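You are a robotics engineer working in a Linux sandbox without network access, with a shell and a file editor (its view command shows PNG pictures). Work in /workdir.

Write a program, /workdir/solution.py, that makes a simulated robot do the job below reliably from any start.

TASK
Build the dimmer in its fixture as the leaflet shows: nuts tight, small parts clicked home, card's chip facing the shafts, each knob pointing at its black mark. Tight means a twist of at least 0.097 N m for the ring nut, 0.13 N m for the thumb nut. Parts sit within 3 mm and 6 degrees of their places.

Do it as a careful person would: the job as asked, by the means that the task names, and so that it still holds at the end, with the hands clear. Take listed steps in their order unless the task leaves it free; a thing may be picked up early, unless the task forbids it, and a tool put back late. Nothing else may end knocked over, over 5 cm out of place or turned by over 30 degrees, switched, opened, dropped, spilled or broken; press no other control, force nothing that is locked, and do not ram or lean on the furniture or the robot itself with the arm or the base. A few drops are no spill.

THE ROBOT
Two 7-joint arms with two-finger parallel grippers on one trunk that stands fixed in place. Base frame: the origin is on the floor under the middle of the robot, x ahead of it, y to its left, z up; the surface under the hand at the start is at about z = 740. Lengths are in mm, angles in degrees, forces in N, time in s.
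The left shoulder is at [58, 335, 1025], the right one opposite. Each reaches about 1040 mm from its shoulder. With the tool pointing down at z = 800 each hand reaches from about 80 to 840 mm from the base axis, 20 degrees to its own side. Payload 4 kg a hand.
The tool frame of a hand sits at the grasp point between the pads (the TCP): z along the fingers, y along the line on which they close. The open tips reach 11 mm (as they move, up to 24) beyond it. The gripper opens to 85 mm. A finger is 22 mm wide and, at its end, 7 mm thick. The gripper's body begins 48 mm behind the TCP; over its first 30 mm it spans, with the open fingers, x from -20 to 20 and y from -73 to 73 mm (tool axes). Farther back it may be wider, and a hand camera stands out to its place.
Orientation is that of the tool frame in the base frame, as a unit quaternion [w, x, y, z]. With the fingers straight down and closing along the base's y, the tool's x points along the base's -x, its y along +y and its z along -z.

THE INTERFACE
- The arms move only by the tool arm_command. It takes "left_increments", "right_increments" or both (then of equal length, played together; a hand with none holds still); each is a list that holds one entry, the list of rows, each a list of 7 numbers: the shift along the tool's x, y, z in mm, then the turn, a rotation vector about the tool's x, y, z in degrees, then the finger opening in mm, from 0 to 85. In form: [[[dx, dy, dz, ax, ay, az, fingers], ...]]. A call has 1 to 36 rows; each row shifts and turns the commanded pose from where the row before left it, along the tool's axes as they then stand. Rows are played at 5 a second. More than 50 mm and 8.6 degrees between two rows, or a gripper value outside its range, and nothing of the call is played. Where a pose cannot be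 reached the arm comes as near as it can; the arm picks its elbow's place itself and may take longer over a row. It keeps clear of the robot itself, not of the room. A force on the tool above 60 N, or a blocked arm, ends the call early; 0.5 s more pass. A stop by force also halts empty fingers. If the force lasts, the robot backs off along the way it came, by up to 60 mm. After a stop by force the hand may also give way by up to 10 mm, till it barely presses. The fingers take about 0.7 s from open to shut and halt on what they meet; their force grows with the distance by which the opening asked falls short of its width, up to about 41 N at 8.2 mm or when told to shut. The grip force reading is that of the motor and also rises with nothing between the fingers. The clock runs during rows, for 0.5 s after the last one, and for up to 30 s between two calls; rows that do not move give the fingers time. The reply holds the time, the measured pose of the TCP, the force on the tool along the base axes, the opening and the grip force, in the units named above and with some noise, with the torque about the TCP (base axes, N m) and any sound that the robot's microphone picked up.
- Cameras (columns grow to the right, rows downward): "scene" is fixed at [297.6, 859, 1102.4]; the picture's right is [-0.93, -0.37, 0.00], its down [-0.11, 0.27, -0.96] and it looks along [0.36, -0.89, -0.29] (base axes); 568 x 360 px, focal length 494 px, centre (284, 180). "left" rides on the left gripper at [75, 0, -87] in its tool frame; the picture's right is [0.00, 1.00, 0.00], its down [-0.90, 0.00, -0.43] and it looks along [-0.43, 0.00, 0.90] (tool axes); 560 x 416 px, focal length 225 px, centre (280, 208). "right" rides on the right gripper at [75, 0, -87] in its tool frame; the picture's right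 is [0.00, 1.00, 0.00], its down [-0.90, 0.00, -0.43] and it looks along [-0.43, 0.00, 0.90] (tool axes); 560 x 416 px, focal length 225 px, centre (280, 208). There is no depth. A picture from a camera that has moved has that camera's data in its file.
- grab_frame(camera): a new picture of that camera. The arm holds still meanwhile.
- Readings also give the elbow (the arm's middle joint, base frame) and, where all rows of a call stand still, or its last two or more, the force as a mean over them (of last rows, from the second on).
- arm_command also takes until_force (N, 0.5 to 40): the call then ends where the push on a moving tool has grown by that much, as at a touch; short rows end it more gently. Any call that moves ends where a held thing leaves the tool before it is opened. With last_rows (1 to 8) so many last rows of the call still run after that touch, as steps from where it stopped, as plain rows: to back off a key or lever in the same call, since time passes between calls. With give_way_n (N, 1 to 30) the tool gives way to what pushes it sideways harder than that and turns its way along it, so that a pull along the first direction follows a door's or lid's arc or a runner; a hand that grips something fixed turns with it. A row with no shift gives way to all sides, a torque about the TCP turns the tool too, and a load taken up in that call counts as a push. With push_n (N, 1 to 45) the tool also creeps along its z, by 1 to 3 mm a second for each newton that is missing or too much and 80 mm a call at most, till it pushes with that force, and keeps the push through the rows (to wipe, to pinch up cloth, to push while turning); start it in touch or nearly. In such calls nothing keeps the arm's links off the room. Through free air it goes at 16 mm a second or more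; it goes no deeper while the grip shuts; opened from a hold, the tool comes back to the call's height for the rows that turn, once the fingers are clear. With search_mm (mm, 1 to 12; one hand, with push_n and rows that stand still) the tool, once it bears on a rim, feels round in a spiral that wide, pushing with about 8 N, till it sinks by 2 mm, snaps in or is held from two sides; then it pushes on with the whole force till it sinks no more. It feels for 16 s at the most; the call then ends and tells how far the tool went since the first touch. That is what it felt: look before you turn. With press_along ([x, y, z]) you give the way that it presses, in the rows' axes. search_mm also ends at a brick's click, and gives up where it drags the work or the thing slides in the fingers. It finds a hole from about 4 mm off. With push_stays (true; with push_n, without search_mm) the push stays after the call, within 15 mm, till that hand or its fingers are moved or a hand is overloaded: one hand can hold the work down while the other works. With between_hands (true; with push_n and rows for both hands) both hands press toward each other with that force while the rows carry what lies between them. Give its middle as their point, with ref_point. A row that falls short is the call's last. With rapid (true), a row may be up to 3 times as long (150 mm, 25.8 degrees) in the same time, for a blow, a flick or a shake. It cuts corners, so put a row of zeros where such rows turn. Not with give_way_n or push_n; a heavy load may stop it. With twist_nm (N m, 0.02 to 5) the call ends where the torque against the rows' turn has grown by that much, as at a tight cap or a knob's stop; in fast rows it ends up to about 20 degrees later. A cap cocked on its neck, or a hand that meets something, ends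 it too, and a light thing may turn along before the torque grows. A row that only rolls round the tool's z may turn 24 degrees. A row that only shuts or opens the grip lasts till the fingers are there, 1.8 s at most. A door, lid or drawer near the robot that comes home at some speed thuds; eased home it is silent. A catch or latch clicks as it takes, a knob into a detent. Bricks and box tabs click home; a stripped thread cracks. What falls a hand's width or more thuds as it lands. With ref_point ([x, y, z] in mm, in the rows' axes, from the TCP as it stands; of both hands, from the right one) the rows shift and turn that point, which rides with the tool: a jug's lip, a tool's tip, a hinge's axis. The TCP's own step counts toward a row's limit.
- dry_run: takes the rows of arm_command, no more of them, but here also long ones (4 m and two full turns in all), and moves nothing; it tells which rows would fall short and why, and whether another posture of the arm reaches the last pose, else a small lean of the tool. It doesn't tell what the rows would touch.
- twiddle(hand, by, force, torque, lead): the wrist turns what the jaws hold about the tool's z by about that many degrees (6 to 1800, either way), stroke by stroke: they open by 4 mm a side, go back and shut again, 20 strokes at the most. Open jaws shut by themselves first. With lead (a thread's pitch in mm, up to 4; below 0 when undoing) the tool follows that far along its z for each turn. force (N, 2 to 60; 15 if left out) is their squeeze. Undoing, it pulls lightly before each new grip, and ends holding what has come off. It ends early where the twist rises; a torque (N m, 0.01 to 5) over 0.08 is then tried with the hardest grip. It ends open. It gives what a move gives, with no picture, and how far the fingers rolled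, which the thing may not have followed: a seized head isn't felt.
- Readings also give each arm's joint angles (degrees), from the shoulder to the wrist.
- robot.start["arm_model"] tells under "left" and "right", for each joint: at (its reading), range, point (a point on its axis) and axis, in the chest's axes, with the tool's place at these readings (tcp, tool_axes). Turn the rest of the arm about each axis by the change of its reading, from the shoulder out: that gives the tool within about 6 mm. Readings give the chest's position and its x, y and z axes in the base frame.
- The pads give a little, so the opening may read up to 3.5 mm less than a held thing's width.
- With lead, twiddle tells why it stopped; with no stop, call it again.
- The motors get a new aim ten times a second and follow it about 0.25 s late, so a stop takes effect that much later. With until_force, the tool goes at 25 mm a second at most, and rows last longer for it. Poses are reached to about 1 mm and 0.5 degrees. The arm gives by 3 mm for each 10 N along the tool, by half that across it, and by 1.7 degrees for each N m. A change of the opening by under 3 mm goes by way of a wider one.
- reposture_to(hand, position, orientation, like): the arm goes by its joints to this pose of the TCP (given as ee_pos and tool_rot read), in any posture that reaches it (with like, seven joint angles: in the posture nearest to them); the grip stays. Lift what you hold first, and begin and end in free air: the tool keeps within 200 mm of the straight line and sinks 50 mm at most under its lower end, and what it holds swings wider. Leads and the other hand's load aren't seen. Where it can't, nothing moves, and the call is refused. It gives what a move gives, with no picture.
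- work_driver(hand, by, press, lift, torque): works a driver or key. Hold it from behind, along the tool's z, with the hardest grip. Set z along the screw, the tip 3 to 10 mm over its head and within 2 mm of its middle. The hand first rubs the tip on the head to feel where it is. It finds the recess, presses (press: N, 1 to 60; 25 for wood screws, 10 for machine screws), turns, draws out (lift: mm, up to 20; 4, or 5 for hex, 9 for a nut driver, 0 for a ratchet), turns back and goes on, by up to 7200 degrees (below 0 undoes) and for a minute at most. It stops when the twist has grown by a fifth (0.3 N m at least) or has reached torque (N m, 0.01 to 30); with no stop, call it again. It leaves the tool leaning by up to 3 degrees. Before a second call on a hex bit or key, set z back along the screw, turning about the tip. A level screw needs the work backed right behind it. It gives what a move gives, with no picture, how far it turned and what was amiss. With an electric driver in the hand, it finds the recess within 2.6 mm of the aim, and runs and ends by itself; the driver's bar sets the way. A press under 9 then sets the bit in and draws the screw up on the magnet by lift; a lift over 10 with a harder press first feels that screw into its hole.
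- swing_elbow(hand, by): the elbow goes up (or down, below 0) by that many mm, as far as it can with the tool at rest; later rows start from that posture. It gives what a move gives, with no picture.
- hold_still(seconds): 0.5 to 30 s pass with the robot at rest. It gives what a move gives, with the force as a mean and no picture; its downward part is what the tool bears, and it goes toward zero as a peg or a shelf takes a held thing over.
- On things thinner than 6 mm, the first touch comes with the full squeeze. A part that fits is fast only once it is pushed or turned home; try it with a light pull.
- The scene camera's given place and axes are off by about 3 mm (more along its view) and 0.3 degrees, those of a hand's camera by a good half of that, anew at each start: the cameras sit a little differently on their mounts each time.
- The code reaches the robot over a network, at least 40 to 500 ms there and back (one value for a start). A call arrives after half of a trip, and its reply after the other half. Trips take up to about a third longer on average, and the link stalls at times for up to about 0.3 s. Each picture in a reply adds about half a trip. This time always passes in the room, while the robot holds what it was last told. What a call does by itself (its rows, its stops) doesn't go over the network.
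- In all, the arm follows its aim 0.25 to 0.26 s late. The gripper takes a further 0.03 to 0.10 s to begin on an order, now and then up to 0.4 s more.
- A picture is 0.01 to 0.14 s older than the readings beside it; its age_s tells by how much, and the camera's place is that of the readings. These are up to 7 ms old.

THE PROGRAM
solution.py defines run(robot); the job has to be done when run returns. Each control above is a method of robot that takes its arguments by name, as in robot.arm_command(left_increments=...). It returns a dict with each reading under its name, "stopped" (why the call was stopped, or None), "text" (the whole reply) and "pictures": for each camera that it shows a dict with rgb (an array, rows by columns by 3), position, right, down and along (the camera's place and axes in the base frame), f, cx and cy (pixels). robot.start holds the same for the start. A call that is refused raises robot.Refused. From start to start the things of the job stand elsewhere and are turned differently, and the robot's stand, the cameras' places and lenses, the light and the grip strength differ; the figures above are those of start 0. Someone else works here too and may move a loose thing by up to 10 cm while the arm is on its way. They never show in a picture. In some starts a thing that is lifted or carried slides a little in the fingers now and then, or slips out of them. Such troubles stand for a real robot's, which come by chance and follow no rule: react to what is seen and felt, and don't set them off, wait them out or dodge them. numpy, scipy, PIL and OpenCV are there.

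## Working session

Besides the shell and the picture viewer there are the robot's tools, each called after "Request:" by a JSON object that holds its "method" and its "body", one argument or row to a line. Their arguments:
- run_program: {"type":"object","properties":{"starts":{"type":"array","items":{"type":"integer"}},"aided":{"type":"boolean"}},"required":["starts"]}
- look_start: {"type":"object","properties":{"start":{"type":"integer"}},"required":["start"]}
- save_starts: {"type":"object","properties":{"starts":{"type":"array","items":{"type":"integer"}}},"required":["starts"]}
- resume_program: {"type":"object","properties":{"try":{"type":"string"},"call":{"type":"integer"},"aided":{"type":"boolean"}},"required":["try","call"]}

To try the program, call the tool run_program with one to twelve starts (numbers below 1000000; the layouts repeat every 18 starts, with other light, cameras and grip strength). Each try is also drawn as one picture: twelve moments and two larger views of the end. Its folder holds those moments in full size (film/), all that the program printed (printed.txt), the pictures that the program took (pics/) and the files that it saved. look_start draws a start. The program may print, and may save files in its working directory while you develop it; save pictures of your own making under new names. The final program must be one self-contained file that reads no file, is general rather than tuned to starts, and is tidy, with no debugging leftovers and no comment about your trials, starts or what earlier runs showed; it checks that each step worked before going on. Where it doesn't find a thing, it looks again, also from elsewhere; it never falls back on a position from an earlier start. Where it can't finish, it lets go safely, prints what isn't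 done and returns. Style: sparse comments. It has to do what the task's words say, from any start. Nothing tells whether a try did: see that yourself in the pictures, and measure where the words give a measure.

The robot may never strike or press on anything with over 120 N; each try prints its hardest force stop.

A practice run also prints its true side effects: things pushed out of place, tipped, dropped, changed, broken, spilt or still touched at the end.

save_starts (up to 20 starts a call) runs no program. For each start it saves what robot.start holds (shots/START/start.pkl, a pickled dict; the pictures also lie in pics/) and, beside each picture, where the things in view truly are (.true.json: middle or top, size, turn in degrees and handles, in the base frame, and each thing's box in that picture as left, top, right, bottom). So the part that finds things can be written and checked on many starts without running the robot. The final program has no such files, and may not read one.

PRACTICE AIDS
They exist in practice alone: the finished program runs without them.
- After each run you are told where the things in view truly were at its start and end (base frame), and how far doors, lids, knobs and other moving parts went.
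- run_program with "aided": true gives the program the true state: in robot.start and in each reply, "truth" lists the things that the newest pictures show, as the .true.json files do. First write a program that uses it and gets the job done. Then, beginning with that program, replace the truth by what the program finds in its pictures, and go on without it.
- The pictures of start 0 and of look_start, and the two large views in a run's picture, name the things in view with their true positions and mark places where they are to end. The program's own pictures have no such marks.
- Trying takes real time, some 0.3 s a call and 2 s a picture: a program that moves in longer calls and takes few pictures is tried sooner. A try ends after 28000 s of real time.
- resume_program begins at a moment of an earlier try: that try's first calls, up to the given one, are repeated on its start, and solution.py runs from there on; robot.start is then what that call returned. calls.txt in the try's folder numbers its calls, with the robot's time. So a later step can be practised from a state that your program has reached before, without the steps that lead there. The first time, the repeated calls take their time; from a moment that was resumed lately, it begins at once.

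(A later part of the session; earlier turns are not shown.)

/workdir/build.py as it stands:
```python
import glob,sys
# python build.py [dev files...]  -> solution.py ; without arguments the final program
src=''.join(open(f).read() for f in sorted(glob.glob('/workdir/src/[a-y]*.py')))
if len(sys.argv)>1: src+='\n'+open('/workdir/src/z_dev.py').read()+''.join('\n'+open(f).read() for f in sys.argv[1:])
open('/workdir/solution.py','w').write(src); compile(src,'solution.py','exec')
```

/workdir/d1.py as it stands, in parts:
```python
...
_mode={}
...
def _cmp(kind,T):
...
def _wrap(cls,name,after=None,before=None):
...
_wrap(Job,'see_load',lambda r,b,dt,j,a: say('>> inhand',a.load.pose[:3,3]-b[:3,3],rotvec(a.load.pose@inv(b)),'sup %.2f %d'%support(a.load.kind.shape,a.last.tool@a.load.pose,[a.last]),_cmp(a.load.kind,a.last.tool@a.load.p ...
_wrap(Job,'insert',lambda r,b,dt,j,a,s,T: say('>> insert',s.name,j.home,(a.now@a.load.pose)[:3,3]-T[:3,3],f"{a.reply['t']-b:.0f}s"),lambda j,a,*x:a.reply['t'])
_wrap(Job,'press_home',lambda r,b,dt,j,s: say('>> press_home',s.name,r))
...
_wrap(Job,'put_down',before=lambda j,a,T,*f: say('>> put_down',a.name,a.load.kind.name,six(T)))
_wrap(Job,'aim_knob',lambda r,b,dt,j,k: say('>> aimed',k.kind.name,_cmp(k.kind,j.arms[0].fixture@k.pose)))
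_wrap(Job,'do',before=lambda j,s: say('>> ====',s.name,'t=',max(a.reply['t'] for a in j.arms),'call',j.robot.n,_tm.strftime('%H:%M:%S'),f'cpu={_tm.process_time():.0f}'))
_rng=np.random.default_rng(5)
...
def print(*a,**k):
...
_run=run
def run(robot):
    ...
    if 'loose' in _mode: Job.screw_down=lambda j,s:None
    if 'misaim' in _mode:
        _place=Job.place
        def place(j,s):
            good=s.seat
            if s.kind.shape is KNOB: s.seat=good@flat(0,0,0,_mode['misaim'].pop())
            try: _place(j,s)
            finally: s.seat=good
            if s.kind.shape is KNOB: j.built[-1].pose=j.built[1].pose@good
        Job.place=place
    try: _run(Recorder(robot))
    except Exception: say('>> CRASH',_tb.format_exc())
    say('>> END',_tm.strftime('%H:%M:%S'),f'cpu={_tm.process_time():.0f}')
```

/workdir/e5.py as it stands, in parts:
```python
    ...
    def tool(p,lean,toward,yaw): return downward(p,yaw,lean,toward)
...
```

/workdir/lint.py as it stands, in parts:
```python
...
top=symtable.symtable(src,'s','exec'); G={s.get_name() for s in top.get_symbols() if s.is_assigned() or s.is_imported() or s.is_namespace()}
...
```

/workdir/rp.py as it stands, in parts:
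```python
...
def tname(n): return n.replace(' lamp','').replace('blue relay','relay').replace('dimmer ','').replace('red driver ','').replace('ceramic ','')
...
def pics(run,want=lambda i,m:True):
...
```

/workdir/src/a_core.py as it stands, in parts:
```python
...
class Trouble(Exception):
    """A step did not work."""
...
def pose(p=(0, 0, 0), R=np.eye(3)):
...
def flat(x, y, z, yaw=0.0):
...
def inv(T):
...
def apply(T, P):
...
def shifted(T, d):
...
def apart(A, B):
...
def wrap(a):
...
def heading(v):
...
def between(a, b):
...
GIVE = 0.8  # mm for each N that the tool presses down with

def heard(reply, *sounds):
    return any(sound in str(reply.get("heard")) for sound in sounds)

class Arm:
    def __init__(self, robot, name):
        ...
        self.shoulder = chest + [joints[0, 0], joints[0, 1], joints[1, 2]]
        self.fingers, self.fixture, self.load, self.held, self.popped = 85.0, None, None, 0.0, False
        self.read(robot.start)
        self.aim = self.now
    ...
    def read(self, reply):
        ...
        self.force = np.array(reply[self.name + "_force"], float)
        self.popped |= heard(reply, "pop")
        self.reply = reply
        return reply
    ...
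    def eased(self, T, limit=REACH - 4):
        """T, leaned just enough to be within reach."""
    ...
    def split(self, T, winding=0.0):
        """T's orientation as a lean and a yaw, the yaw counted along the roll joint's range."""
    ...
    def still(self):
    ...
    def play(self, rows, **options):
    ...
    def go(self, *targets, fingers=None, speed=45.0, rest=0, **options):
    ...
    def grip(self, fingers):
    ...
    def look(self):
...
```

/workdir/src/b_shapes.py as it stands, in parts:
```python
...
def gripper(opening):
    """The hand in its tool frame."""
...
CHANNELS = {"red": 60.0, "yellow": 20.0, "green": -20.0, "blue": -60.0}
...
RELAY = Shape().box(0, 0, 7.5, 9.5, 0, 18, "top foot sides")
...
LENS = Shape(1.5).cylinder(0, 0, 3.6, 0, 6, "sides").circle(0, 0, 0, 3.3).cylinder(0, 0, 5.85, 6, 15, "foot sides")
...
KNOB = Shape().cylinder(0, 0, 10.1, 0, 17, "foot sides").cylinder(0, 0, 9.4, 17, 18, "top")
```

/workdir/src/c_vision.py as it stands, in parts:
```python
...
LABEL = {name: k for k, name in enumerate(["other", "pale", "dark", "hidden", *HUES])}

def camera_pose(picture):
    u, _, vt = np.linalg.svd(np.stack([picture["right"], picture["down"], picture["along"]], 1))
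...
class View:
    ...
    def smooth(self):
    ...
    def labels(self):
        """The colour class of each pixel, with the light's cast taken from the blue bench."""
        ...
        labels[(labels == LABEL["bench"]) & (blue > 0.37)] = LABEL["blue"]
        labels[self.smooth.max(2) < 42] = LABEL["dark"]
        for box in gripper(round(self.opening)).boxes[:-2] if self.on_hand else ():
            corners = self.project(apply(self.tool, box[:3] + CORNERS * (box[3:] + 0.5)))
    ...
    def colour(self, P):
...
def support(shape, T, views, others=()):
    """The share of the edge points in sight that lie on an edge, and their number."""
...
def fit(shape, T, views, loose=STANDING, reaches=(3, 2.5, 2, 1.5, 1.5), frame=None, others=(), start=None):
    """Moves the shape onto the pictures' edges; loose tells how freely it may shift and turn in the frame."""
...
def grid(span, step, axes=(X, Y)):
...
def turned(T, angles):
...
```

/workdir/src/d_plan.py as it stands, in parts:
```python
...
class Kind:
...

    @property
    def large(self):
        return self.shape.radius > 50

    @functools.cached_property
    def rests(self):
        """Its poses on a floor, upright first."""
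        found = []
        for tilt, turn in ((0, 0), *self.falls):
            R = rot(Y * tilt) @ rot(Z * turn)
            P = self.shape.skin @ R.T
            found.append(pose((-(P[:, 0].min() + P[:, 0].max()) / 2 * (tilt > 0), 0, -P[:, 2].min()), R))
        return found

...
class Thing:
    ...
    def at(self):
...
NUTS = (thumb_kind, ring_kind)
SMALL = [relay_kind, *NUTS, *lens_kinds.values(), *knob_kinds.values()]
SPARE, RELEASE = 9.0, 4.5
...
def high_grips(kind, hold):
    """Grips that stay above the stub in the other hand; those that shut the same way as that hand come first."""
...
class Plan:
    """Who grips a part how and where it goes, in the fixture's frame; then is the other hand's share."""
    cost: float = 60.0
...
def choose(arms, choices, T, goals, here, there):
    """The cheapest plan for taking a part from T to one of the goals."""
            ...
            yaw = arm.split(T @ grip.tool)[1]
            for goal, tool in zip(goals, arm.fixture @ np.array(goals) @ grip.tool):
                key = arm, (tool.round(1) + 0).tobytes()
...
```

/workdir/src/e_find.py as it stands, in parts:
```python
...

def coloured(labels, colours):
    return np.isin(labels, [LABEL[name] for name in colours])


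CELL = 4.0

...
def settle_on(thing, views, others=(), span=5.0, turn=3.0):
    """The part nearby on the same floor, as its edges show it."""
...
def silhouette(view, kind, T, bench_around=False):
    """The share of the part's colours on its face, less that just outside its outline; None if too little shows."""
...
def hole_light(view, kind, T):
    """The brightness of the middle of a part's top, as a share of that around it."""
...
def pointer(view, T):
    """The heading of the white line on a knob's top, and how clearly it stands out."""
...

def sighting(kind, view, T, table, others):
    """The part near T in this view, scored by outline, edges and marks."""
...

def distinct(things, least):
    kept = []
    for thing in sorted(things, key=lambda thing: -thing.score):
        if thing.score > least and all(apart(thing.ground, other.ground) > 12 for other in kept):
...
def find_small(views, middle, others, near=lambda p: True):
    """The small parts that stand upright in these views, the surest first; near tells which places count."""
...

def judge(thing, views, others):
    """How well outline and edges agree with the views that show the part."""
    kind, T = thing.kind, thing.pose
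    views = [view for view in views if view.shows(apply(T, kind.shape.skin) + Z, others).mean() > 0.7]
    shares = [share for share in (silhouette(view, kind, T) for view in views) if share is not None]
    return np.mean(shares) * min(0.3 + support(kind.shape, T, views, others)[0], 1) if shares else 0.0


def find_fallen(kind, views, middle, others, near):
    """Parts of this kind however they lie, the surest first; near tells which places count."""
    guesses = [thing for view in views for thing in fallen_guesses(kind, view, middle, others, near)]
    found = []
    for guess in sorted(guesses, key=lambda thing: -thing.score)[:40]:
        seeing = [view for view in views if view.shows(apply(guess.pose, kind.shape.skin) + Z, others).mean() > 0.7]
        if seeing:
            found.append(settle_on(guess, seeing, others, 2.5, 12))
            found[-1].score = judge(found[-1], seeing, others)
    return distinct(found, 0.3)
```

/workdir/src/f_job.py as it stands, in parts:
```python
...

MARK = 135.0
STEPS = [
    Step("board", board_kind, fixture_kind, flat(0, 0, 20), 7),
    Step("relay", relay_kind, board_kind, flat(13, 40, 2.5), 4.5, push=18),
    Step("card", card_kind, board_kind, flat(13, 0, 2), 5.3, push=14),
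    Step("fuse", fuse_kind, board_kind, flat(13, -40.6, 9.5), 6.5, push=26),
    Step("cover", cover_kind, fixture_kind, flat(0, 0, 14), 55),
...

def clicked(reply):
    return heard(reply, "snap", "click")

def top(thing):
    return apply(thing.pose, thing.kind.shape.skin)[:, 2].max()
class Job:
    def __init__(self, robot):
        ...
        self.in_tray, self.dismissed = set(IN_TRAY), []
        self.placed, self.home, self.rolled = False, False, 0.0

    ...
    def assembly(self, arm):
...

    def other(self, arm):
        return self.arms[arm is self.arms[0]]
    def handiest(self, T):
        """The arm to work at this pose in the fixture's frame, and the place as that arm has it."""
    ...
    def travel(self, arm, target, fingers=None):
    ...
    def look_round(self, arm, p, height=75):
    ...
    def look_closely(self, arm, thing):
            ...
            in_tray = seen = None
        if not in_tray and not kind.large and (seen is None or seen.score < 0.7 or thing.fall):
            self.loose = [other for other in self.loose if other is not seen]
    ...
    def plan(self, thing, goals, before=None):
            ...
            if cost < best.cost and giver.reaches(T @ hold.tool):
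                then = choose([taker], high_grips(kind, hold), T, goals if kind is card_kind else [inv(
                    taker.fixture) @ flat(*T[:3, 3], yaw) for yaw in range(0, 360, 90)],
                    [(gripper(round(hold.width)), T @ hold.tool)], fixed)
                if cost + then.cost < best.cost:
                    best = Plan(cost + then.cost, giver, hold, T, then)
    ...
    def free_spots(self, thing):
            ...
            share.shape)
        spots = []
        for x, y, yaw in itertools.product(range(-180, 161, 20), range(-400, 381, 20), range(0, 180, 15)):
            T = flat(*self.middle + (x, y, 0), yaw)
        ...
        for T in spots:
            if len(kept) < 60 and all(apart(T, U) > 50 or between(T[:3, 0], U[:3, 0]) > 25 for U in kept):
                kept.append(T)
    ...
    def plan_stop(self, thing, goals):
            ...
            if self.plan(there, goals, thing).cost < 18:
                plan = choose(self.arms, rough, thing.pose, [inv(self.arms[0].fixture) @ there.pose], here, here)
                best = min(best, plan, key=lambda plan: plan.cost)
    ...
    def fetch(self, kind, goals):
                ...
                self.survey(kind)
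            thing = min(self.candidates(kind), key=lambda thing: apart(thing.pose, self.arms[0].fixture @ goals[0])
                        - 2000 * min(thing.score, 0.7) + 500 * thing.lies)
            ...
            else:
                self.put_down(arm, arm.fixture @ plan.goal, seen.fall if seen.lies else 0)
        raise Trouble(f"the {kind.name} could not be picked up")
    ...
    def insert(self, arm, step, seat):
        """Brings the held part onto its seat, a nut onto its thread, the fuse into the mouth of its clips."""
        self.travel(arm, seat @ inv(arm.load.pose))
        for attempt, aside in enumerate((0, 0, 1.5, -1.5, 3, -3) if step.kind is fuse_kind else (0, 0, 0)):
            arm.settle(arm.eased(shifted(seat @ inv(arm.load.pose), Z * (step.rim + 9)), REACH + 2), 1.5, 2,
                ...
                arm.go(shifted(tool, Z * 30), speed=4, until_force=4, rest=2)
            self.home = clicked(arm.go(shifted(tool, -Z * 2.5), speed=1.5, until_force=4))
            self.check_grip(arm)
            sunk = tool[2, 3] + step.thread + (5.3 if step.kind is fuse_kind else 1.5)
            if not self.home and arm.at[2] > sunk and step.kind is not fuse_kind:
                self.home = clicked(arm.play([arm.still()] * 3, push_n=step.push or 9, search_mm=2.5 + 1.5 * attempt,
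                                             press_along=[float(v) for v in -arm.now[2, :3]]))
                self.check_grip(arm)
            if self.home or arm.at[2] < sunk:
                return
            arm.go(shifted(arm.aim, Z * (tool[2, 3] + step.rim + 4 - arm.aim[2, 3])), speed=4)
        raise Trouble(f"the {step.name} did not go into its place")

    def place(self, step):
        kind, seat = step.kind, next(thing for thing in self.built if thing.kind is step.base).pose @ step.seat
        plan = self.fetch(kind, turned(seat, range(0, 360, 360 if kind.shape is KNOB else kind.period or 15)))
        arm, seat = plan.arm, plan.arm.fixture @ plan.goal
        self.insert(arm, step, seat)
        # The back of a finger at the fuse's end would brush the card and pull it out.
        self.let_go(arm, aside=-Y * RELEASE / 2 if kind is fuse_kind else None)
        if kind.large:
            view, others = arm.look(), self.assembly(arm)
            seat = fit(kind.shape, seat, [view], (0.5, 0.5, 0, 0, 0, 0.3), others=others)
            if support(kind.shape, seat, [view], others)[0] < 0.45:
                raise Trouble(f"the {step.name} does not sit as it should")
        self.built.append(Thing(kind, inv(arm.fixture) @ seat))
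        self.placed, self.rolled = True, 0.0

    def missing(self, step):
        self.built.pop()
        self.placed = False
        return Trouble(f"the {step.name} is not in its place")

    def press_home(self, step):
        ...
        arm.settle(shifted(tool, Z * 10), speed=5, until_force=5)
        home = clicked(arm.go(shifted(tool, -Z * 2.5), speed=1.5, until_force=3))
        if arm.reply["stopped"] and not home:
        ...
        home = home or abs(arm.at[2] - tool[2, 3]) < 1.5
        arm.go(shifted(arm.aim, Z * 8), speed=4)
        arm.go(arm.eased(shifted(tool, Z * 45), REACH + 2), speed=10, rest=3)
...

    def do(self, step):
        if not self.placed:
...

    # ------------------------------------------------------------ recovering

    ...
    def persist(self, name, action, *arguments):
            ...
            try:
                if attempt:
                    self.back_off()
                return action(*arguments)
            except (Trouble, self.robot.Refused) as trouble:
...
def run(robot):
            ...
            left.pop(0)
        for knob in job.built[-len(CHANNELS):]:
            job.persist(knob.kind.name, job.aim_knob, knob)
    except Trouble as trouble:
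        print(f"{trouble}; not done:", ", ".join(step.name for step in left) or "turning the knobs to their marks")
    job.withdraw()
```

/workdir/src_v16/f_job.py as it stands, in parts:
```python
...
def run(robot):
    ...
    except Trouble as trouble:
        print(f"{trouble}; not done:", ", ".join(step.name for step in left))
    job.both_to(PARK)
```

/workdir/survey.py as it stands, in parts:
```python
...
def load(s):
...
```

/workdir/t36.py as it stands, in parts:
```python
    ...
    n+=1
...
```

View /workdir/v/a.png

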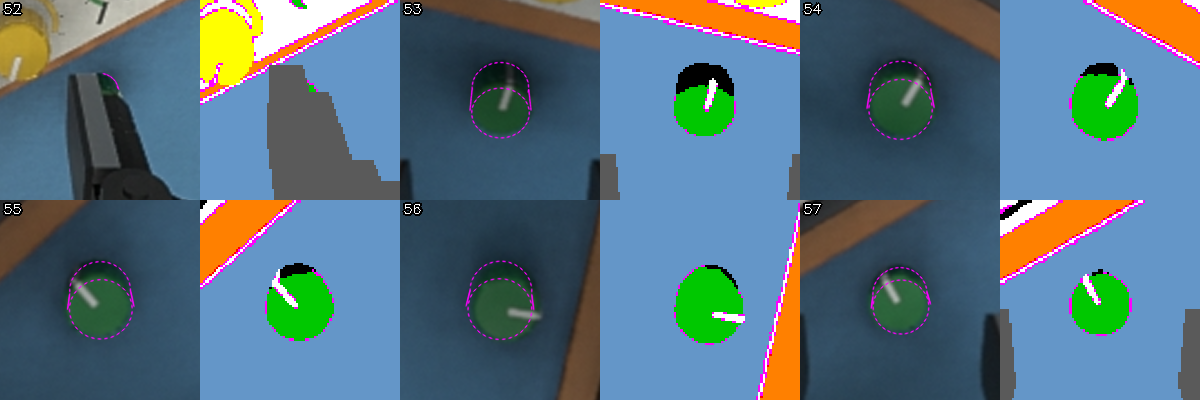

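```bash
cd /workdir && cat > ed.py <<'E'
def sub(p, old, new, n=1):
    p='/workdir/'+p; s=open(p).read(); assert s.count(old)==n,(p,old,s.count(old)); open(p,'w').write(s.replace(old,new))
def span(p, a, b, new):
    p='/workdir/'+p; s=open(p).read(); assert s.count(a)==1,(a,s.count(a)); i=s.index(a); j=s.index(b,i+1) if b else len(s); open(p,'w').write(s[:i]+new+s[j:])
A,B,C,D,E,F=['src/'+n+'.py' for n in 'a_core b_shapes c_vision d_plan e_find f_job'.split()]
E
python - <<'EE'
from ed import *
sub(C,'''        labels[self.smooth.max(2) < 42] = LABEL["dark"]
''','''        labels[self.smooth.max(2) < np.where(coloured(labels, ("red", "green", "blue")), 20, 42)] = LABEL["dark"]
''')
sub(C,'''def camera_pose(picture):''','''def coloured(labels, colours):
    return np.isin(labels, [LABEL[name] for name in colours])


def camera_pose(picture):''')
sub(E,'''def coloured(labels, colours):
    return np.isin(labels, [LABEL[name] for name in colours])


''','')
span(A,'def heard(','class Arm:','')
sub(A,'''        self.fingers, self.fixture, self.load, self.held, self.popped = 85.0, None, None, 0.0, False
''','''        self.fingers, self.fixture, self.load, self.held, self.sounds = 85.0, None, None, 0.0, ""
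''')
sub(A,'''        self.popped |= heard(reply, "pop")
''','''        self.sounds += str(reply.get("heard") or "")
''')
sub(D,'''    """Who grips a part how and where it goes, in the fixture's frame; then is the other hand's share."""''','''    """Who grips a part how, and where it goes; then is the other hand's share."""''')
sub(D,'''zip(goals, arm.fixture @ np.array(goals) @ grip.tool)''','''zip(goals, np.array(goals) @ grip.tool)''')
span(F,'def clicked(reply):','def top(thing)','')
sub(F,'''    def other(self, arm):''','''    @property
    def frame(self):
        """The fixture's pose for planning; each arm has its own, which differs a little."""
        return self.arms[0].fixture

    def heard(self, *sounds):
        return any(sound in arm.sounds for arm in self.arms for sound in sounds)

    def listen_anew(self):
        for arm in self.arms:
            arm.sounds = ""

    def other(self, arm):''')
span(F,'''                then = choose([taker]''','''                if cost + then.cost''','''                ends = goals if kind is card_kind else turned(pose(T[:3, 3]), range(0, 360, 90))
                then = choose([taker], high_grips(kind, hold), T, ends, [(gripper(round(hold.width)), T @ hold.tool)],
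                              fixed)
''')
span(F,'''        spots = []
        for x, y, yaw in''','''        kept = []
        for T in spots:''','''        spots, large = [], thing.kind.large
        for x, y, yaw in itertools.product(range(-180, 161, 20), range(-400, 381, 20), range(0, 180, 15 if large else 45)):
            T = flat(*self.middle + (x, y, 0), yaw)
            i, j = np.rint((apply(T, P) - cells[0, 0])[:, :2].T / CELL).astype(int)
            if free[i.clip(0, free.shape[0] - 1), j.clip(0, free.shape[1] - 1)].all():
                spots += turned(T, (0, 180))
        near = thing.pose if large else pose(self.middle - X * 110)
        spots.sort(key=lambda T: apart(T, near) + 5 * max(
            min(np.linalg.norm((T[:3, 3] - arm.shoulder)[:2]) for arm in self.arms) - 640, 0))
        alike = 25 if thing.kind.period or thing.lies or thing.kind.shape is KNOB else 180
''')
sub(F,"between(T[:3, 0], U[:3, 0]) > 25 for U in kept","between(T[:3, 0], U[:3, 0]) > alike for U in kept")
sub(F,"[inv(self.arms[0].fixture) @ there.pose]","[there.pose]")
sub(F,"apart(thing.pose, self.arms[0].fixture @ goals[0])","apart(thing.pose, goals[0])")
sub(F,"self.put_down(arm, arm.fixture @ plan.goal, seen.fall if seen.lies else 0)","self.put_down(arm, plan.goal, seen.fall if seen.lies else 0)")
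span(F,'''            self.home = clicked(arm.go(shifted(tool, -Z * 2.5), speed=1.5, until_force=4))''','''    def missing(self''','''            arm.go(shifted(tool, -Z * 2.5), speed=1.5, until_force=4)
            self.check_grip(arm)
            sunk = tool[2, 3] + step.thread + (5.3 if step.kind is fuse_kind else 1.5)
            if not self.heard(*CLICKS) and step.kind is not fuse_kind and (step.push or arm.at[2] > sunk):
                arm.play([arm.still()] * 3, push_n=step.push or 9, search_mm=2.5 + 1.5 * attempt,
                         press_along=[float(v) for v in -arm.now[2, :3]])
                self.check_grip(arm)
            if self.heard(*CLICKS) or arm.at[2] < sunk:
                return
            arm.go(shifted(arm.aim, Z * (tool[2, 3] + step.rim + 4 - arm.aim[2, 3])), speed=4)
        raise Trouble(f"the {step.name} did not go into its place")

    def seats(self, step):
        seat = self.frame @ next(thing for thing in self.built if thing.kind is step.base).pose @ step.seat
        return turned(seat, range(0, 360, 360 if step.kind.shape is KNOB else step.kind.period or 15))

    def place(self, step, plan):
        kind, arm, seat = step.kind, plan.arm, plan.arm.fixture @ inv(self.frame) @ plan.goal
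        self.listen_anew()
        self.insert(arm, step, seat)
        # The back of a finger at the fuse's end would brush the card and pull it out.
        self.let_go(arm, aside=-Y * RELEASE / 2 if kind is fuse_kind else None)
        if kind.large:
            view, others = arm.look(), self.assembly(arm)
            seat = fit(kind.shape, seat, [view], (0.5, 0.5, 0, 0, 0, 0.3), others=others)
            if support(kind.shape, seat, [view], others)[0] < 0.45:
                raise Trouble(f"the {step.name} does not sit as it should")
        self.built.append(Thing(kind, inv(arm.fixture) @ seat))
        self.placed, self.rolled = True, 0.0

''')
span(F,'''        home = clicked(arm.go(shifted(tool, -Z * 2.5), speed=1.5, until_force=3))''','''        arm.go(shifted(arm.aim, Z * 8), speed=4)''','''        self.listen_anew()
        arm.go(shifted(tool, -Z * 4), speed=1.5, until_force=3)
        if arm.reply["stopped"] and not self.heard(*CLICKS):
            arm.go(shifted(tool, -Z * (GIVE * step.push + 3)), speed=1.5, until_force=step.push)
        home = self.heard(*CLICKS) or abs(arm.at[2] - tool[2, 3]) < 1.5
''')
span(F,'''    def do(self, step):''','''    # ------------------------------------------------------------ recovering''','''    def check_pointer(self, step):
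        """A fitted knob cannot be turned: one that is off its mark is pulled off and set on anew."""
        seat = self.built[-1].pose
        arm, p = self.handiest(seat)
        readings = (pointer(view, arm.fixture @ seat) for view in self.look_round(arm, p, 70))
        angle = next((angle for angle, clearly in readings if clearly > 0.2), None)
        if angle is None:
            raise Trouble(f"the pointer of the {step.name} was not seen")
        off = wrap(angle - heading((arm.fixture @ seat)[:3, 0]))
        if abs(off) < 4:
            return
        seat, others = turned(seat, [off])[0], self.assembly(self.arms[0])[:-1]
        plan = choose(self.arms, step.kind.grips, self.frame @ seat, self.seats(step), others, others)
        if plan.arm:
            arm, knob = plan.arm, Thing(step.kind, plan.arm.fixture @ seat)
            self.travel(arm, arm.eased(shifted(knob.pose @ plan.grip.tool, Z * 42)), plan.grip.width + SPARE)
            self.grasp(arm, knob, plan.grip)
            if arm.go(shifted(arm.aim, Z * (step.rim + 12)), speed=2, until_force=25)["stopped"]:
                self.let_go(arm)
            else:
                self.missing(step)
                self.place(step, plan)
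        raise Trouble(f"the {step.name} was {off:.0f} degrees off its mark")

    def do(self, step):
        if not self.placed:
            self.place(step, self.fetch(step.kind, self.seats(step)))
        popped = self.heard("pop")
        if step.thread:
            self.screw_down(step)
        elif step.push:
            home = self.heard(*CLICKS) or self.press_home(step)
            if not self.shows_part():
                raise self.missing(step)
            if not home:
                raise Trouble(f"the {step.name} did not click home")
        if popped or self.heard("pop"):
            self.mend(step)
        if step.kind.shape is KNOB:
            self.check_pointer(step)
        self.placed, self.dismissed = False, []

    def mend(self, step):
        """Something has popped out of its catch: presses on each part that lies open."""
        for earlier in itertools.takewhile(lambda earlier: not earlier.kind.large, STEPS[STEPS.index(step)::-1]):
            if earlier.push and not self.press_home(earlier):
                raise Trouble(f"the {earlier.name} has come loose")

''')
sub(F,'''        self.travel(arm, seat @ inv(arm.load.pose))
        for attempt, aside''','''        self.travel(arm, seat @ inv(arm.load.pose))
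        for attempt, aside''')
sub(F,'''        self.placed, self.home, self.rolled = False, False, 0.0''','''        self.placed, self.rolled = False, 0.0''')
sub(F,'''        for knob in job.built[-len(CHANNELS):]:
            job.persist(knob.kind.name, job.aim_knob, knob)
''','')
sub(F,''', ", ".join(step.name for step in left) or "turning the knobs to their marks")''',''', ", ".join(step.name for step in left))''')
sub(F,'''MARK = 135.0
''','''MARK = 135.0
CLICKS = ("snap", "click")
''')
# marks
span(E,'def sighting(','def distinct(','''def gloss(view, T):
    """How brightly the lights are mirrored in a lens's dome."""
    P = grid(4.6, 0.4)
    white = view.colour(apply(T, Z * 16.5 + P[np.linalg.norm(P, axis=1) < 4.6])).min(1)
    return np.percentile(white, 96) - np.percentile(white, 30)


def sighting(kind, view, T, table, others):
    """The part near T in this view, scored by outline, edges and marks."""
    if kind.period:
        thing = settle_on(Thing(kind, T), [view], others, 1.5, 90)
    else:
        T = fit(kind.shape, T, [view], (20, 20, 0, 0, 0, 0), (2, 1.5, 1.5), others=others)
        thing = Thing(kind, T, support(kind.shape, T, [view], others)[0])
    thing.score = (silhouette(view, kind, thing.pose, T[2, 3] < table + 1) or 0) * min(0.3 + thing.score, 1)
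    if (hole_light(view, kind, thing.pose) < 0.6) != (kind in NUTS):
        thing.score *= 0.4
    if kind.shape in (KNOB, RELAY):
        angle, clearly = pointer(view, thing.pose)
        if (clearly > 0.2) != (kind.shape is KNOB):
            thing.score *= 0.6
        if kind.shape is KNOB:
            thing.pose = flat(*thing.at, angle)
    if kind.shape is LENS and gloss(view, thing.pose) < 45:
        thing.score *= 0.69
    return thing


''')
span(E,'def judge(','def find_fallen(','''def judge(thing, views, others):
    """Scores a part by how well its outline, edges and marks agree with the views."""
    kind, T, upright = thing.kind, thing.pose, thing.ground
    shares = [share for share in (silhouette(view, kind, T) for view in views) if share is not None]
    thing.score = np.mean(shares) * min(0.3 + support(kind.shape, T, views, others)[0], 1) if shares else 0.0
    if kind.shape is KNOB and abs(T[2, 2]) > 0.9:
        angle, clearly = max((pointer(view, upright) for view in views), key=lambda reading: reading[1])
        thing.score *= 1 if (clearly > 0.3) == (not thing.fall) else 0.6
        thing.pose = T if thing.fall else flat(*thing.at, angle)
    return thing


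''')
sub(E,'''            found.append(settle_on(guess, seeing, others, 2.5, 12))
            found[-1].score = judge(found[-1], seeing, others)
''','''            found.append(judge(settle_on(guess, seeing, others, 2.5, 12), seeing, others))
''')
sub(F,'''(seen is None or seen.score < 0.7 or thing.fall)''','''(seen is None or seen.score < 0.7 or thing.fall or self.wary)''')
sub(F,'''        self.placed, self.rolled = False, 0.0''','''        self.placed, self.wary, self.rolled = False, False, 0.0''')
sub(F,'''            try:
                if attempt:
                    self.back_off()''','''            self.wary = attempt > 0
            try:
                if self.wary:
                    self.back_off()''')
# dev
sub('d1.py',"s.name,j.home,","s.name,j.heard(*CLICKS),")
span('d1.py',"_wrap(Job,'aim_knob'","_wrap(Job,'do'","_wrap(Job,'check_pointer',lambda r,b,dt,j,s: say('>> aimed',_cmp(s.kind,j.frame@j.built[-1].pose)))\n")
span('d1.py',"    if 'misaim' in _mode:","    try: _run(","""    if 'misaim' in _mode:
        def wrong(r,b,dt,j,a,t,g):
            if t.kind.shape is KNOB: a.load.pose=a.load.pose@flat(0,0,0,-_mode['misaim'].pop())
        _wrap(Job,'take',wrong)
    if 'drop' in _mode:
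        def persist(j,name,action,*args):
            for attempt in range(4):
                j.wary=attempt>0
                try:
                    if attempt: j.back_off()
                    return action(*args)
                except (Trouble,j.robot.Refused) as trouble: say('>> !!',name,trouble)
            say('>> !! SKIPPED',name)
            if args[0].kind.large: raise Trouble('large')
            j.back_off()
            if j.placed: j.placed=False
            else: STEPS.remove(args[0])
        Job.persist=persist
""")
EE
python build.py && python lint.py | grep -v "unused local"
cat > t44.py <<'E'
# regression of find_small on hover views (target's score) and survey views (recall, false ones)
from rp import *
H=[];miss=[];false=[];n=0
for run in sys.argv[1:]:
    S=[]
    for v in pics(run,lambda i,m:m['caller'][-1]=='look_closely' or 'survey' in m['caller']):
        if 'survey' in v.caller:
            if len(S)<4: S.append(v)
            continue
        if S and len(S)==4:
            large=v.large; found=find_small(S,v.F[:3,3],large); tr={(t['name'],*np.round(t['centre'][:2])):t for w in S for t in w.truth if tname(t['name']) in [k.name for k in SMALL]}
            for t in tr.values():
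                n+=1
                if not any(f.kind.name==tname(t['name']) and f.score>.5 and np.linalg.norm(f.at[:2]-t['centre'][:2])<8 for f in found): miss.append((run,t['name'],t['centre']))
            false+=[(run,f.kind.name,f.at.round(),round(f.score,2)) for f in found if f.score>.5 and any(f.kind.name==tname(t['name']) for t in tr.values()) and f.kind not in NUTS and not any(f.kind.name==tname(t['name']) and np.linalg.norm(f.at[:2]-t['centre'][:2])<8 for t in tr.values())]
            S.append(None)
        p=apply(v.tool,Z*60); ts=[t for t in v.truth if tname(t['name']) in [k.name for k in SMALL] and np.linalg.norm(p[:2]-t['centre'][:2])<22 and t['centre'][2]<758 and t['tilt']<10]
        for t in ts[:1]:
            f=[f for f in find_small([v],v.F[:3,3],v.large,lambda q:np.linalg.norm(q[:2]-t['centre'][:2])<20) if f.kind.name==tname(t['name'])]
            H.append((f[0].score if f else 0,np.linalg.norm(f[0].at[:2]-t['centre'][:2]) if f else 9,run,v.i,t['name']))
print(len(H),'hover',np.percentile([h[0] for h in H],[0,2,10,50]),np.percentile([h[1] for h in H],[50,90,100]),[(round(h[0],2),*h[2:]) for h in H if h[0]<.72])
print(n,'survey miss',miss); print('false',false)
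E
(timeout 550 python -u t44.py 018_start{1,3,5,7} 015_start0 016_start{1,2,3} > /tmp/a1 2>&1 &  timeout 550 python -u t44.py 016_start{4,5,6,7,8,9,10,11,16} > /tmp/a2 2>&1; wait); cat /tmp/a1 /tmp/a2 | sed 's/np.float64//g'
```

```text
undefined self in top
undefined thing in top
unused globals {'DOME', 'MARK', 'run'}
attrs on own objects not defined set()
long 805 121
long 840 121
long 1081 124
long 1429 123
long 1585 122
94 hover [0.59 0.64 0.76 0.88] [0.86 1.35 2.31] [((0.61), '018_start1', 36, 'blue lamp lens'), ((0.59), '018_start7', 38, 'blue lamp lens'), ((0.65), '016_start1', 80, 'green lamp lens')]
113 survey miss [('016_start2', 'blue relay', [469.0, 78.0, 749.0])]
false []
89 hover [0.59 0.65 0.82 0.9 ] [0.85 1.3  2.52] [((0.63), '016_start5', 71, 'yellow lamp lens'), ((0.67), '016_start5', 89, 'green lamp lens'), ((0.59), '016_start7', 79, 'yellow lamp lens'), ((0.65), '016_start11', 77, 'red lamp lens')]
125 survey miss [('016_start9', 'blue relay', [427.0, -27.0, 749.0]), ('016_start16', 'ring nut', [603.0, 275.0, 744.0])]
false []
```

```bash
cd /workdir && cat > m19.py <<'E'
def _m(cols,p):
    keys=['relay','card','thumb','ring',cols[0]+' lens',cols[1]+' lens',cols[0]+' knob',cols[1]+' knob','fuse']
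    skip=['right thumb']+[c+' channel' for c in CHANNELS if c!=cols[2]]+[c+w for c in cols[2:] for w in(' lens',' knob')]
    return {'skip':skip,'loose':1,'drop':{k:q for k,q in zip(keys,p) if q}}
MODES={0:_m(['red','yellow','green','blue'],[(0,40),(0,30),(0,60),(0,60),(0,30),(0,70),(0,70),(30,40),None]),
       2:_m(['green','blue','red','yellow'],[(45,45),None,(45,45),(50,45),(25,30),(50,45),(50,45),(40,70),(0,30)]),
       9:_m(['blue','red','yellow','green'],[(30,60),(30,40),(30,70),(35,70),(10,50),(40,60),(55,60),(25,80),None]),
       12:_m(['yellow','green','blue','red'],[(55,60),None,(55,60),(55,60),(55,60),(0,15),(55,45),(45,90),(30,50)]),
       13:_m(['red','green','blue','yellow'],[None,(0,70),(20,90),(20,90),(15,90),(35,40),(35,55),(0,100),None]),
       7:{'skip':('nut','lens'),'misaim':[0,0,0,0,0,0,-40,12,-7]}}
E
python build.py d1.py m19.py
```

```text
(no output)
```

Request:
{"method": "run_program", "body": {
  "starts": [0,2,9,12,13,7],
  "aided": true
}}

```text
start 0: the program ran to its end; ended at 1328 s after 444 calls; force stops 0; side effects: none; picture: runs/019_start0/film.png
truly, at the start (base frame, mm): dimmer board middle [781.0, 231.0, 764.0], turned 49.0 degrees; dimmer cover middle [766.0, -4.0, 755.0], turned 91.0 degrees; blue relay middle [829.0, -111.0, 749.0], turned 87.0 degrees; red driver card middle [664.0, -235.0, 753.0], turned -90.0 degrees; ceramic fuse middle [664.0, -325.0, 755.0], turned -90.0 degrees; ring nut middle [669.0, 379.0, 744.0], turned -116.0 degrees; red knob middle [565.0, 186.0, 749.0], turned -22.0 degrees; red lamp lens middle [605.0, -415.0, 749.0], turned -179.0 degrees; ring nut middle [525.0, 273.0, 744.0], turned -61.0 degrees; yellow knob middle [848.0, 357.0, 749.0], turned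 140.0 degrees; yellow lamp lens middle [535.0, 22.0, 749.0], turned -60.0 degrees; ring nut middle [510.0, 131.0, 744.0], turned -62.0 degrees; green knob middle [666.0, 192.0, 749.0], turned 24.0 degrees; green lamp lens middle [631.0, 128.0, 755.0], turned 157.0 degrees; ring nut middle [509.0, 62.0, 744.0], turned -36.0 degrees; blue knob middle [610.0, 200.0, 749.0], turned 20.0 degrees
truly, at the end (base frame, mm): dimmer board middle [640.0, -10.0, 784.0], turned -90.0 degrees; dimmer cover middle [766.0, -4.0, 755.0], turned 91.0 degrees; blue relay middle [520.0, -32.0, 749.0], turned -135.0 degrees; red driver card middle [529.0, 10.0, 742.0], turned 0.0 degrees; ring nut middle [669.0, 379.0, 744.0], turned -116.0 degrees; red knob middle [565.0, 186.0, 749.0], turned -22.0 degrees; ring nut middle [525.0, 273.0, 744.0], turned -61.0 degrees; yellow knob middle [848.0, 357.0, 749.0], turned 140.0 degrees; yellow lamp lens middle [535.0, 24.0, 749.0], turned -52.0 degrees; ring nut middle [510.0, 131.0, 744.0], turned -62.0 degrees; green knob middle [666.0, 192.0, 749.0], turned 24.0 degrees; green lamp lens middle [631.0, 128.0, 755.0], turned 157.0 degrees; ring nut middle [509.0, 62.0, 744.0], turned -36.0 degrees; blue knob middle [610.0, 200.0, 749.0], turned 20.0 degrees; blue lamp lens middle [487.0, -304.0, 749.0], turned 173.0 degrees; thumb nut middle [589.0, 311.0, 746.0], turned 163.0 degrees
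there is no free place for the card; not done: card, fuse, cover, left thumb nut, ring nut of the green channel, red lens, yellow lens, red knob, yellow knob
withdrawing: there is no free place for the card

start 2: the program ran to its end; ended at 743 s after 235 calls; force stops 0; side effects: dm relay on the floor; picture: runs/019_start2/film.png
truly, at the start (base frame, mm): dimmer board middle [721.0, 240.0, 764.0], turned -69.0 degrees; dimmer cover middle [770.0, -68.0, 755.0], turned -72.0 degrees; blue relay middle [469.0, 78.0, 749.0], turned 60.0 degrees; red driver card middle [664.0, -285.0, 753.0], turned -90.0 degrees; ceramic fuse middle [664.0, -375.0, 755.0], turned -90.0 degrees; ring nut middle [556.0, 279.0, 744.0], turned -37.0 degrees; red knob middle [521.0, 168.0, 749.0], turned 63.0 degrees; red lamp lens middle [879.0, -299.0, 749.0], turned 102.0 degrees; ring nut middle [584.0, 119.0, 744.0], turned -164.0 degrees; yellow knob middle [614.0, 311.0, 749.0], turned 148.0 degrees; yellow lamp lens middle [775.0, -315.0, 749.0], turned -156.0 degrees; ring nut middle [550.0, 113.0, 744.0], turned -87.0 degrees; green knob middle [726.0, 87.0, 749.0], turned 167.0 degrees; green lamp lens middle [520.0, -142.0, 749.0], turned -105.0 degrees; ring nut middle [507.0, 103.0, 744.0], turned -82.0 degrees; blue knob middle [575.0, 199.0, 749.0], turned -164.0 degrees
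truly, at the end (base frame, mm): dimmer board middle [640.0, -60.0, 784.0], turned -90.0 degrees; dimmer cover middle [770.0, -68.0, 755.0], turned -72.0 degrees; red driver card middle [652.0, -60.0, 771.0], turned -90.0 degrees; ceramic fuse middle [737.0, -76.0, 743.0], turned -70.0 degrees; ring nut middle [556.0, 279.0, 744.0], turned -37.0 degrees; red knob middle [521.0, 168.0, 749.0], turned 63.0 degrees; ring nut middle [584.0, 119.0, 744.0], turned -164.0 degrees; yellow knob middle [614.0, 311.0, 749.0], turned 148.0 degrees; ring nut middle [550.0, 113.0, 744.0], turned -87.0 degrees; green knob middle [726.0, 87.0, 749.0], turned 167.0 degrees; green lamp lens middle [520.0, -142.0, 749.0], turned -105.0 degrees; ring nut middle [507.0, 103.0, 744.0], turned -82.0 degrees; blue knob middle [575.0, 199.0, 749.0], turned -164.0 degrees; blue lamp lens middle [718.0, -251.0, 749.0], turned -1.0 degrees; thumb nut middle [507.0, 277.0, 746.0], turned 127.0 degrees; thumb nut middle [527.0, 49.0, 746.0], turned 85.0 degrees

start 9: the program ran to its end; ended at 2118 s after 742 calls; force stops 0; side effects: none; picture: runs/019_start9/film.png
truly, at the start (base frame, mm): dimmer board middle [784.0, 286.0, 764.0], turned 37.0 degrees; dimmer cover middle [756.0, 56.0, 755.0], turned -72.0 degrees; blue relay middle [427.0, -27.0, 749.0], turned 80.0 degrees; red driver card middle [614.0, -235.0, 753.0], turned -90.0 degrees; ceramic fuse middle [614.0, -325.0, 755.0], turned -90.0 degrees; ring nut middle [482.0, 321.0, 744.0], turned 43.0 degrees; red knob middle [622.0, 185.0, 749.0], turned 19.0 degrees; red lamp lens middle [575.0, -322.0, 753.0], turned 65.0 degrees; ring nut middle [538.0, 208.0, 744.0], turned -118.0 degrees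; yellow knob middle [664.0, 329.0, 749.0], turned -83.0 degrees; yellow lamp lens middle [673.0, -159.0, 749.0], turned 107.0 degrees; ring nut middle [556.0, 302.0, 744.0], turned -167.0 degrees; green knob middle [560.0, 162.0, 749.0], turned -154.0 degrees; green lamp lens middle [460.0, 6.0, 749.0], turned -56.0 degrees; ring nut middle [512.0, 145.0, 744.0], turned -34.0 degrees; blue knob middle [498.0, 252.0, 749.0], turned -107.0 degrees
truly, at the end (base frame, mm): dimmer board middle [591.0, -10.0, 784.0], turned -90.0 degrees; dimmer cover middle [591.0, -9.0, 769.0], turned -90.0 degrees; ring nut middle [482.0, 321.0, 744.0], turned 43.0 degrees; red knob middle [581.0, 50.0, 804.0], turned -90.0 degrees; red lamp lens middle [608.0, 51.0, 787.0], turned 33.0 degrees; ring nut middle [538.0, 208.0, 744.0], turned -118.0 degrees; yellow knob middle [664.0, 329.0, 749.0], turned -83.0 degrees; ring nut middle [556.0, 302.0, 744.0], turned -167.0 degrees; green knob middle [564.0, 163.0, 749.0], turned -141.0 degrees; green lamp lens middle [460.0, 6.0, 749.0], turned -56.0 degrees; blue knob middle [581.0, -70.0, 804.0], turned -90.0 degrees; blue lamp lens middle [609.0, -69.0, 787.0], turned 67.0 degrees; thumb nut middle [590.0, 90.0, 795.0], turned 13.0 degrees; thumb nut middle [601.0, 247.0, 749.0], turned 101.0 degrees; lead box middle [515.0, -525.0, 760.0], turned -2.0 degrees; blue lid middle [605.0, 535.0, 757.0], turned -90.0 degrees

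start 12: the program ran to its end; ended at 1869 s after 601 calls; force stops 0; side effects: none; picture: runs/019_start12/film.png
truly, at the start (base frame, mm): dimmer board middle [742.0, 259.0, 764.0], turned -90.0 degrees; dimmer cover middle [725.0, -58.0, 755.0], turned -105.0 degrees; blue relay middle [466.0, -266.0, 749.0], turned -36.0 degrees; red driver card middle [614.0, -185.0, 753.0], turned -90.0 degrees; ceramic fuse middle [614.0, -275.0, 755.0], turned -90.0 degrees; ring nut middle [594.0, 382.0, 744.0], turned -144.0 degrees; red knob middle [656.0, 254.0, 749.0], turned 162.0 degrees; red lamp lens middle [519.0, -282.0, 749.0], turned 134.0 degrees; ring nut middle [597.0, 274.0, 744.0], turned -61.0 degrees; yellow knob middle [731.0, 398.0, 749.0], turned 144.0 degrees; yellow lamp lens middle [673.0, -232.0, 749.0], turned -4.0 degrees; ring nut middle [568.0, 325.0, 744.0], turned -76.0 degrees; green knob middle [751.0, 117.0, 749.0], turned -156.0 degrees; green lamp lens middle [516.0, 121.0, 749.0], turned 127.0 degrees; ring nut middle [445.0, 123.0, 744.0], turned 101.0 degrees; blue knob middle [641.0, 338.0, 749.0], turned -132.0 degrees
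truly, at the end (base frame, mm): dimmer board middle [590.0, 40.0, 784.0], turned -90.0 degrees; dimmer cover middle [590.0, 40.0, 769.0], turned -90.0 degrees; ring nut middle [594.0, 382.0, 744.0], turned -144.0 degrees; red knob middle [656.0, 254.0, 749.0], turned 162.0 degrees; red lamp lens middle [519.0, -282.0, 749.0], turned 134.0 degrees; ring nut middle [597.0, 274.0, 744.0], turned -61.0 degrees; yellow knob middle [580.0, 60.0, 804.0], turned -90.0 degrees; yellow lamp lens middle [608.0, 60.0, 787.0], turned 83.0 degrees; ring nut middle [568.0, 325.0, 744.0], turned -76.0 degrees; green knob middle [580.0, 20.0, 804.0], turned -90.0 degrees; green lamp lens middle [608.0, 20.0, 787.0], turned 131.0 degrees; ring nut middle [580.0, -20.0, 794.0], turned 73.0 degrees; blue knob middle [641.0, 338.0, 749.0], turned -132.0 degrees; thumb nut middle [590.0, 140.0, 795.0], turned 161.0 degrees; thumb nut middle [467.0, 279.0, 746.0], turned -90.0 degrees; lead box middle [515.0, -475.0, 760.0], turned -2.0 degrees

start 13: the program ran to its end; ended at 458 s after 167 calls; force stops 0; side effects: none; picture: runs/019_start13/film.png
truly, at the start (base frame, mm): dimmer board middle [825.0, 303.0, 764.0], turned 75.0 degrees; dimmer cover middle [647.0, 79.0, 755.0], turned 99.0 degrees; blue relay middle [454.0, -257.0, 749.0], turned 120.0 degrees; red driver card middle [564.0, -185.0, 753.0], turned -90.0 degrees; ceramic fuse middle [564.0, -275.0, 755.0], turned -90.0 degrees; ring nut middle [616.0, 349.0, 744.0], turned -126.0 degrees; red knob middle [639.0, 276.0, 749.0], turned -175.0 degrees; red lamp lens middle [515.0, -253.0, 753.0], turned 116.0 degrees; ring nut middle [563.0, 286.0, 744.0], turned 127.0 degrees; yellow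 knob middle [679.0, 330.0, 749.0], turned 166.0 degrees; yellow lamp lens middle [419.0, -350.0, 749.0], turned -62.0 degrees; ring nut middle [462.0, 203.0, 744.0], turned 70.0 degrees; green knob middle [621.0, 223.0, 749.0], turned 91.0 degrees; green lamp lens middle [449.0, -78.0, 749.0], turned -12.0 degrees; ring nut middle [404.0, 72.0, 744.0], turned 65.0 degrees; blue knob middle [435.0, 311.0, 749.0], turned 10.0 degrees
truly, at the end (base frame, mm): dimmer board middle [539.0, 40.0, 784.0], turned -90.0 degrees; dimmer cover middle [647.0, 79.0, 755.0], turned 99.0 degrees; blue relay middle [553.0, 80.0, 771.0], turned 90.0 degrees; red driver card middle [482.0, 28.0, 745.0], turned -1.0 degrees; ring nut middle [616.0, 349.0, 744.0], turned -126.0 degrees; red knob middle [639.0, 276.0, 749.0], turned -175.0 degrees; ring nut middle [563.0, 286.0, 744.0], turned 127.0 degrees; yellow knob middle [679.0, 330.0, 749.0], turned 166.0 degrees; ring nut middle [462.0, 203.0, 744.0], turned 70.0 degrees; green knob middle [621.0, 223.0, 749.0], turned 91.0 degrees; green lamp lens middle [449.0, -78.0, 749.0], turned -12.0 degrees; ring nut middle [404.0, 72.0, 744.0], turned 65.0 degrees; blue knob middle [435.0, 311.0, 749.0], turned 10.0 degrees; thumb nut middle [424.0, 393.0, 746.0], turned -180.0 degrees; thumb nut middle [413.0, 177.0, 746.0], turned -121.0 degrees; dimmer chassis middle [540.0, 40.0, 770.0], turned -90.0 degrees
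there is no free place for the card; not done: card, fuse, cover, left thumb nut, ring nut of the blue channel, red lens, green lens, red knob, green knob
withdrawing: there is no free place for the card

start 7: the program ran to its end; ended at 683 s after 243 calls; force stops 0; side effects: none; picture: runs/019_start7/film.png
truly, at the start (base frame, mm): dimmer board middle [811.0, 154.0, 764.0], turned -46.0 degrees; dimmer cover middle [772.0, -162.0, 755.0], turned -89.0 degrees; blue relay middle [553.0, -69.0, 749.0], turned 37.0 degrees; red driver card middle [664.0, -185.0, 753.0], turned -90.0 degrees; ceramic fuse middle [664.0, -275.0, 755.0], turned -90.0 degrees; ring nut middle [608.0, 364.0, 744.0], turned 42.0 degrees; red knob middle [676.0, 282.0, 749.0], turned -54.0 degrees; red lamp lens middle [530.0, -252.0, 749.0], turned -13.0 degrees; ring nut middle [474.0, 223.0, 744.0], turned -116.0 degrees; yellow knob middle [751.0, 361.0, 749.0], turned 32.0 degrees; ring nut middle [592.0, 300.0, 744.0], turned -56.0 degrees; green knob middle [675.0, 219.0, 749.0], turned -70.0 degrees; green lamp lens middle [492.0, -186.0, 749.0], turned -179.0 degrees; ring nut middle [575.0, 228.0, 744.0], turned 119.0 degrees; blue knob middle [779.0, 290.0, 749.0], turned -128.0 degrees; blue lamp lens middle [556.0, -202.0, 749.0], turned -134.0 degrees
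truly, at the end (base frame, mm): dimmer board middle [595.0, 22.0, 781.0], turned -76.0 degrees; dimmer cover middle [596.0, 21.0, 770.0], turned -75.0 degrees; ring nut middle [608.0, 364.0, 744.0], turned 42.0 degrees; red knob middle [565.0, 78.0, 789.0], turned -83.0 degrees; red lamp lens middle [530.0, -252.0, 749.0], turned -13.0 degrees; ring nut middle [474.0, 223.0, 744.0], turned -116.0 degrees; yellow knob middle [751.0, 361.0, 749.0], turned 32.0 degrees; yellow lamp lens middle [856.0, -105.0, 749.0], turned 107.0 degrees; green knob middle [675.0, 219.0, 749.0], turned -70.0 degrees; green lamp lens middle [492.0, -186.0, 749.0], turned -179.0 degrees; ring nut middle [575.0, 228.0, 744.0], turned 119.0 degrees; blue knob middle [779.0, 290.0, 749.0], turned -128.0 degrees; blue lamp lens middle [556.0, -202.0, 749.0], turned -134.0 degrees; thumb nut middle [496.0, 319.0, 746.0], turned -53.0 degrees; thumb nut middle [534.0, 199.0, 746.0], turned -115.0 degrees; lead box middle [565.0, -475.0, 760.0], turned -2.0 degrees
truly, parts that move: brown carton left bottom flap turns from 90 (shut) to 0 (open) degrees: 0 at the start, 0 to 0 on the way, 0 at the end
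red knob: the red knob did not go into its place
red knob: the red knob slipped in the fingers or out of them
red knob: no red knob was found
red knob: no red knob was found
red knob: no red knob was found
red knob: no red knob was found
gave up on the red knob; not done: red knob, yellow knob, green knob, blue knob
```

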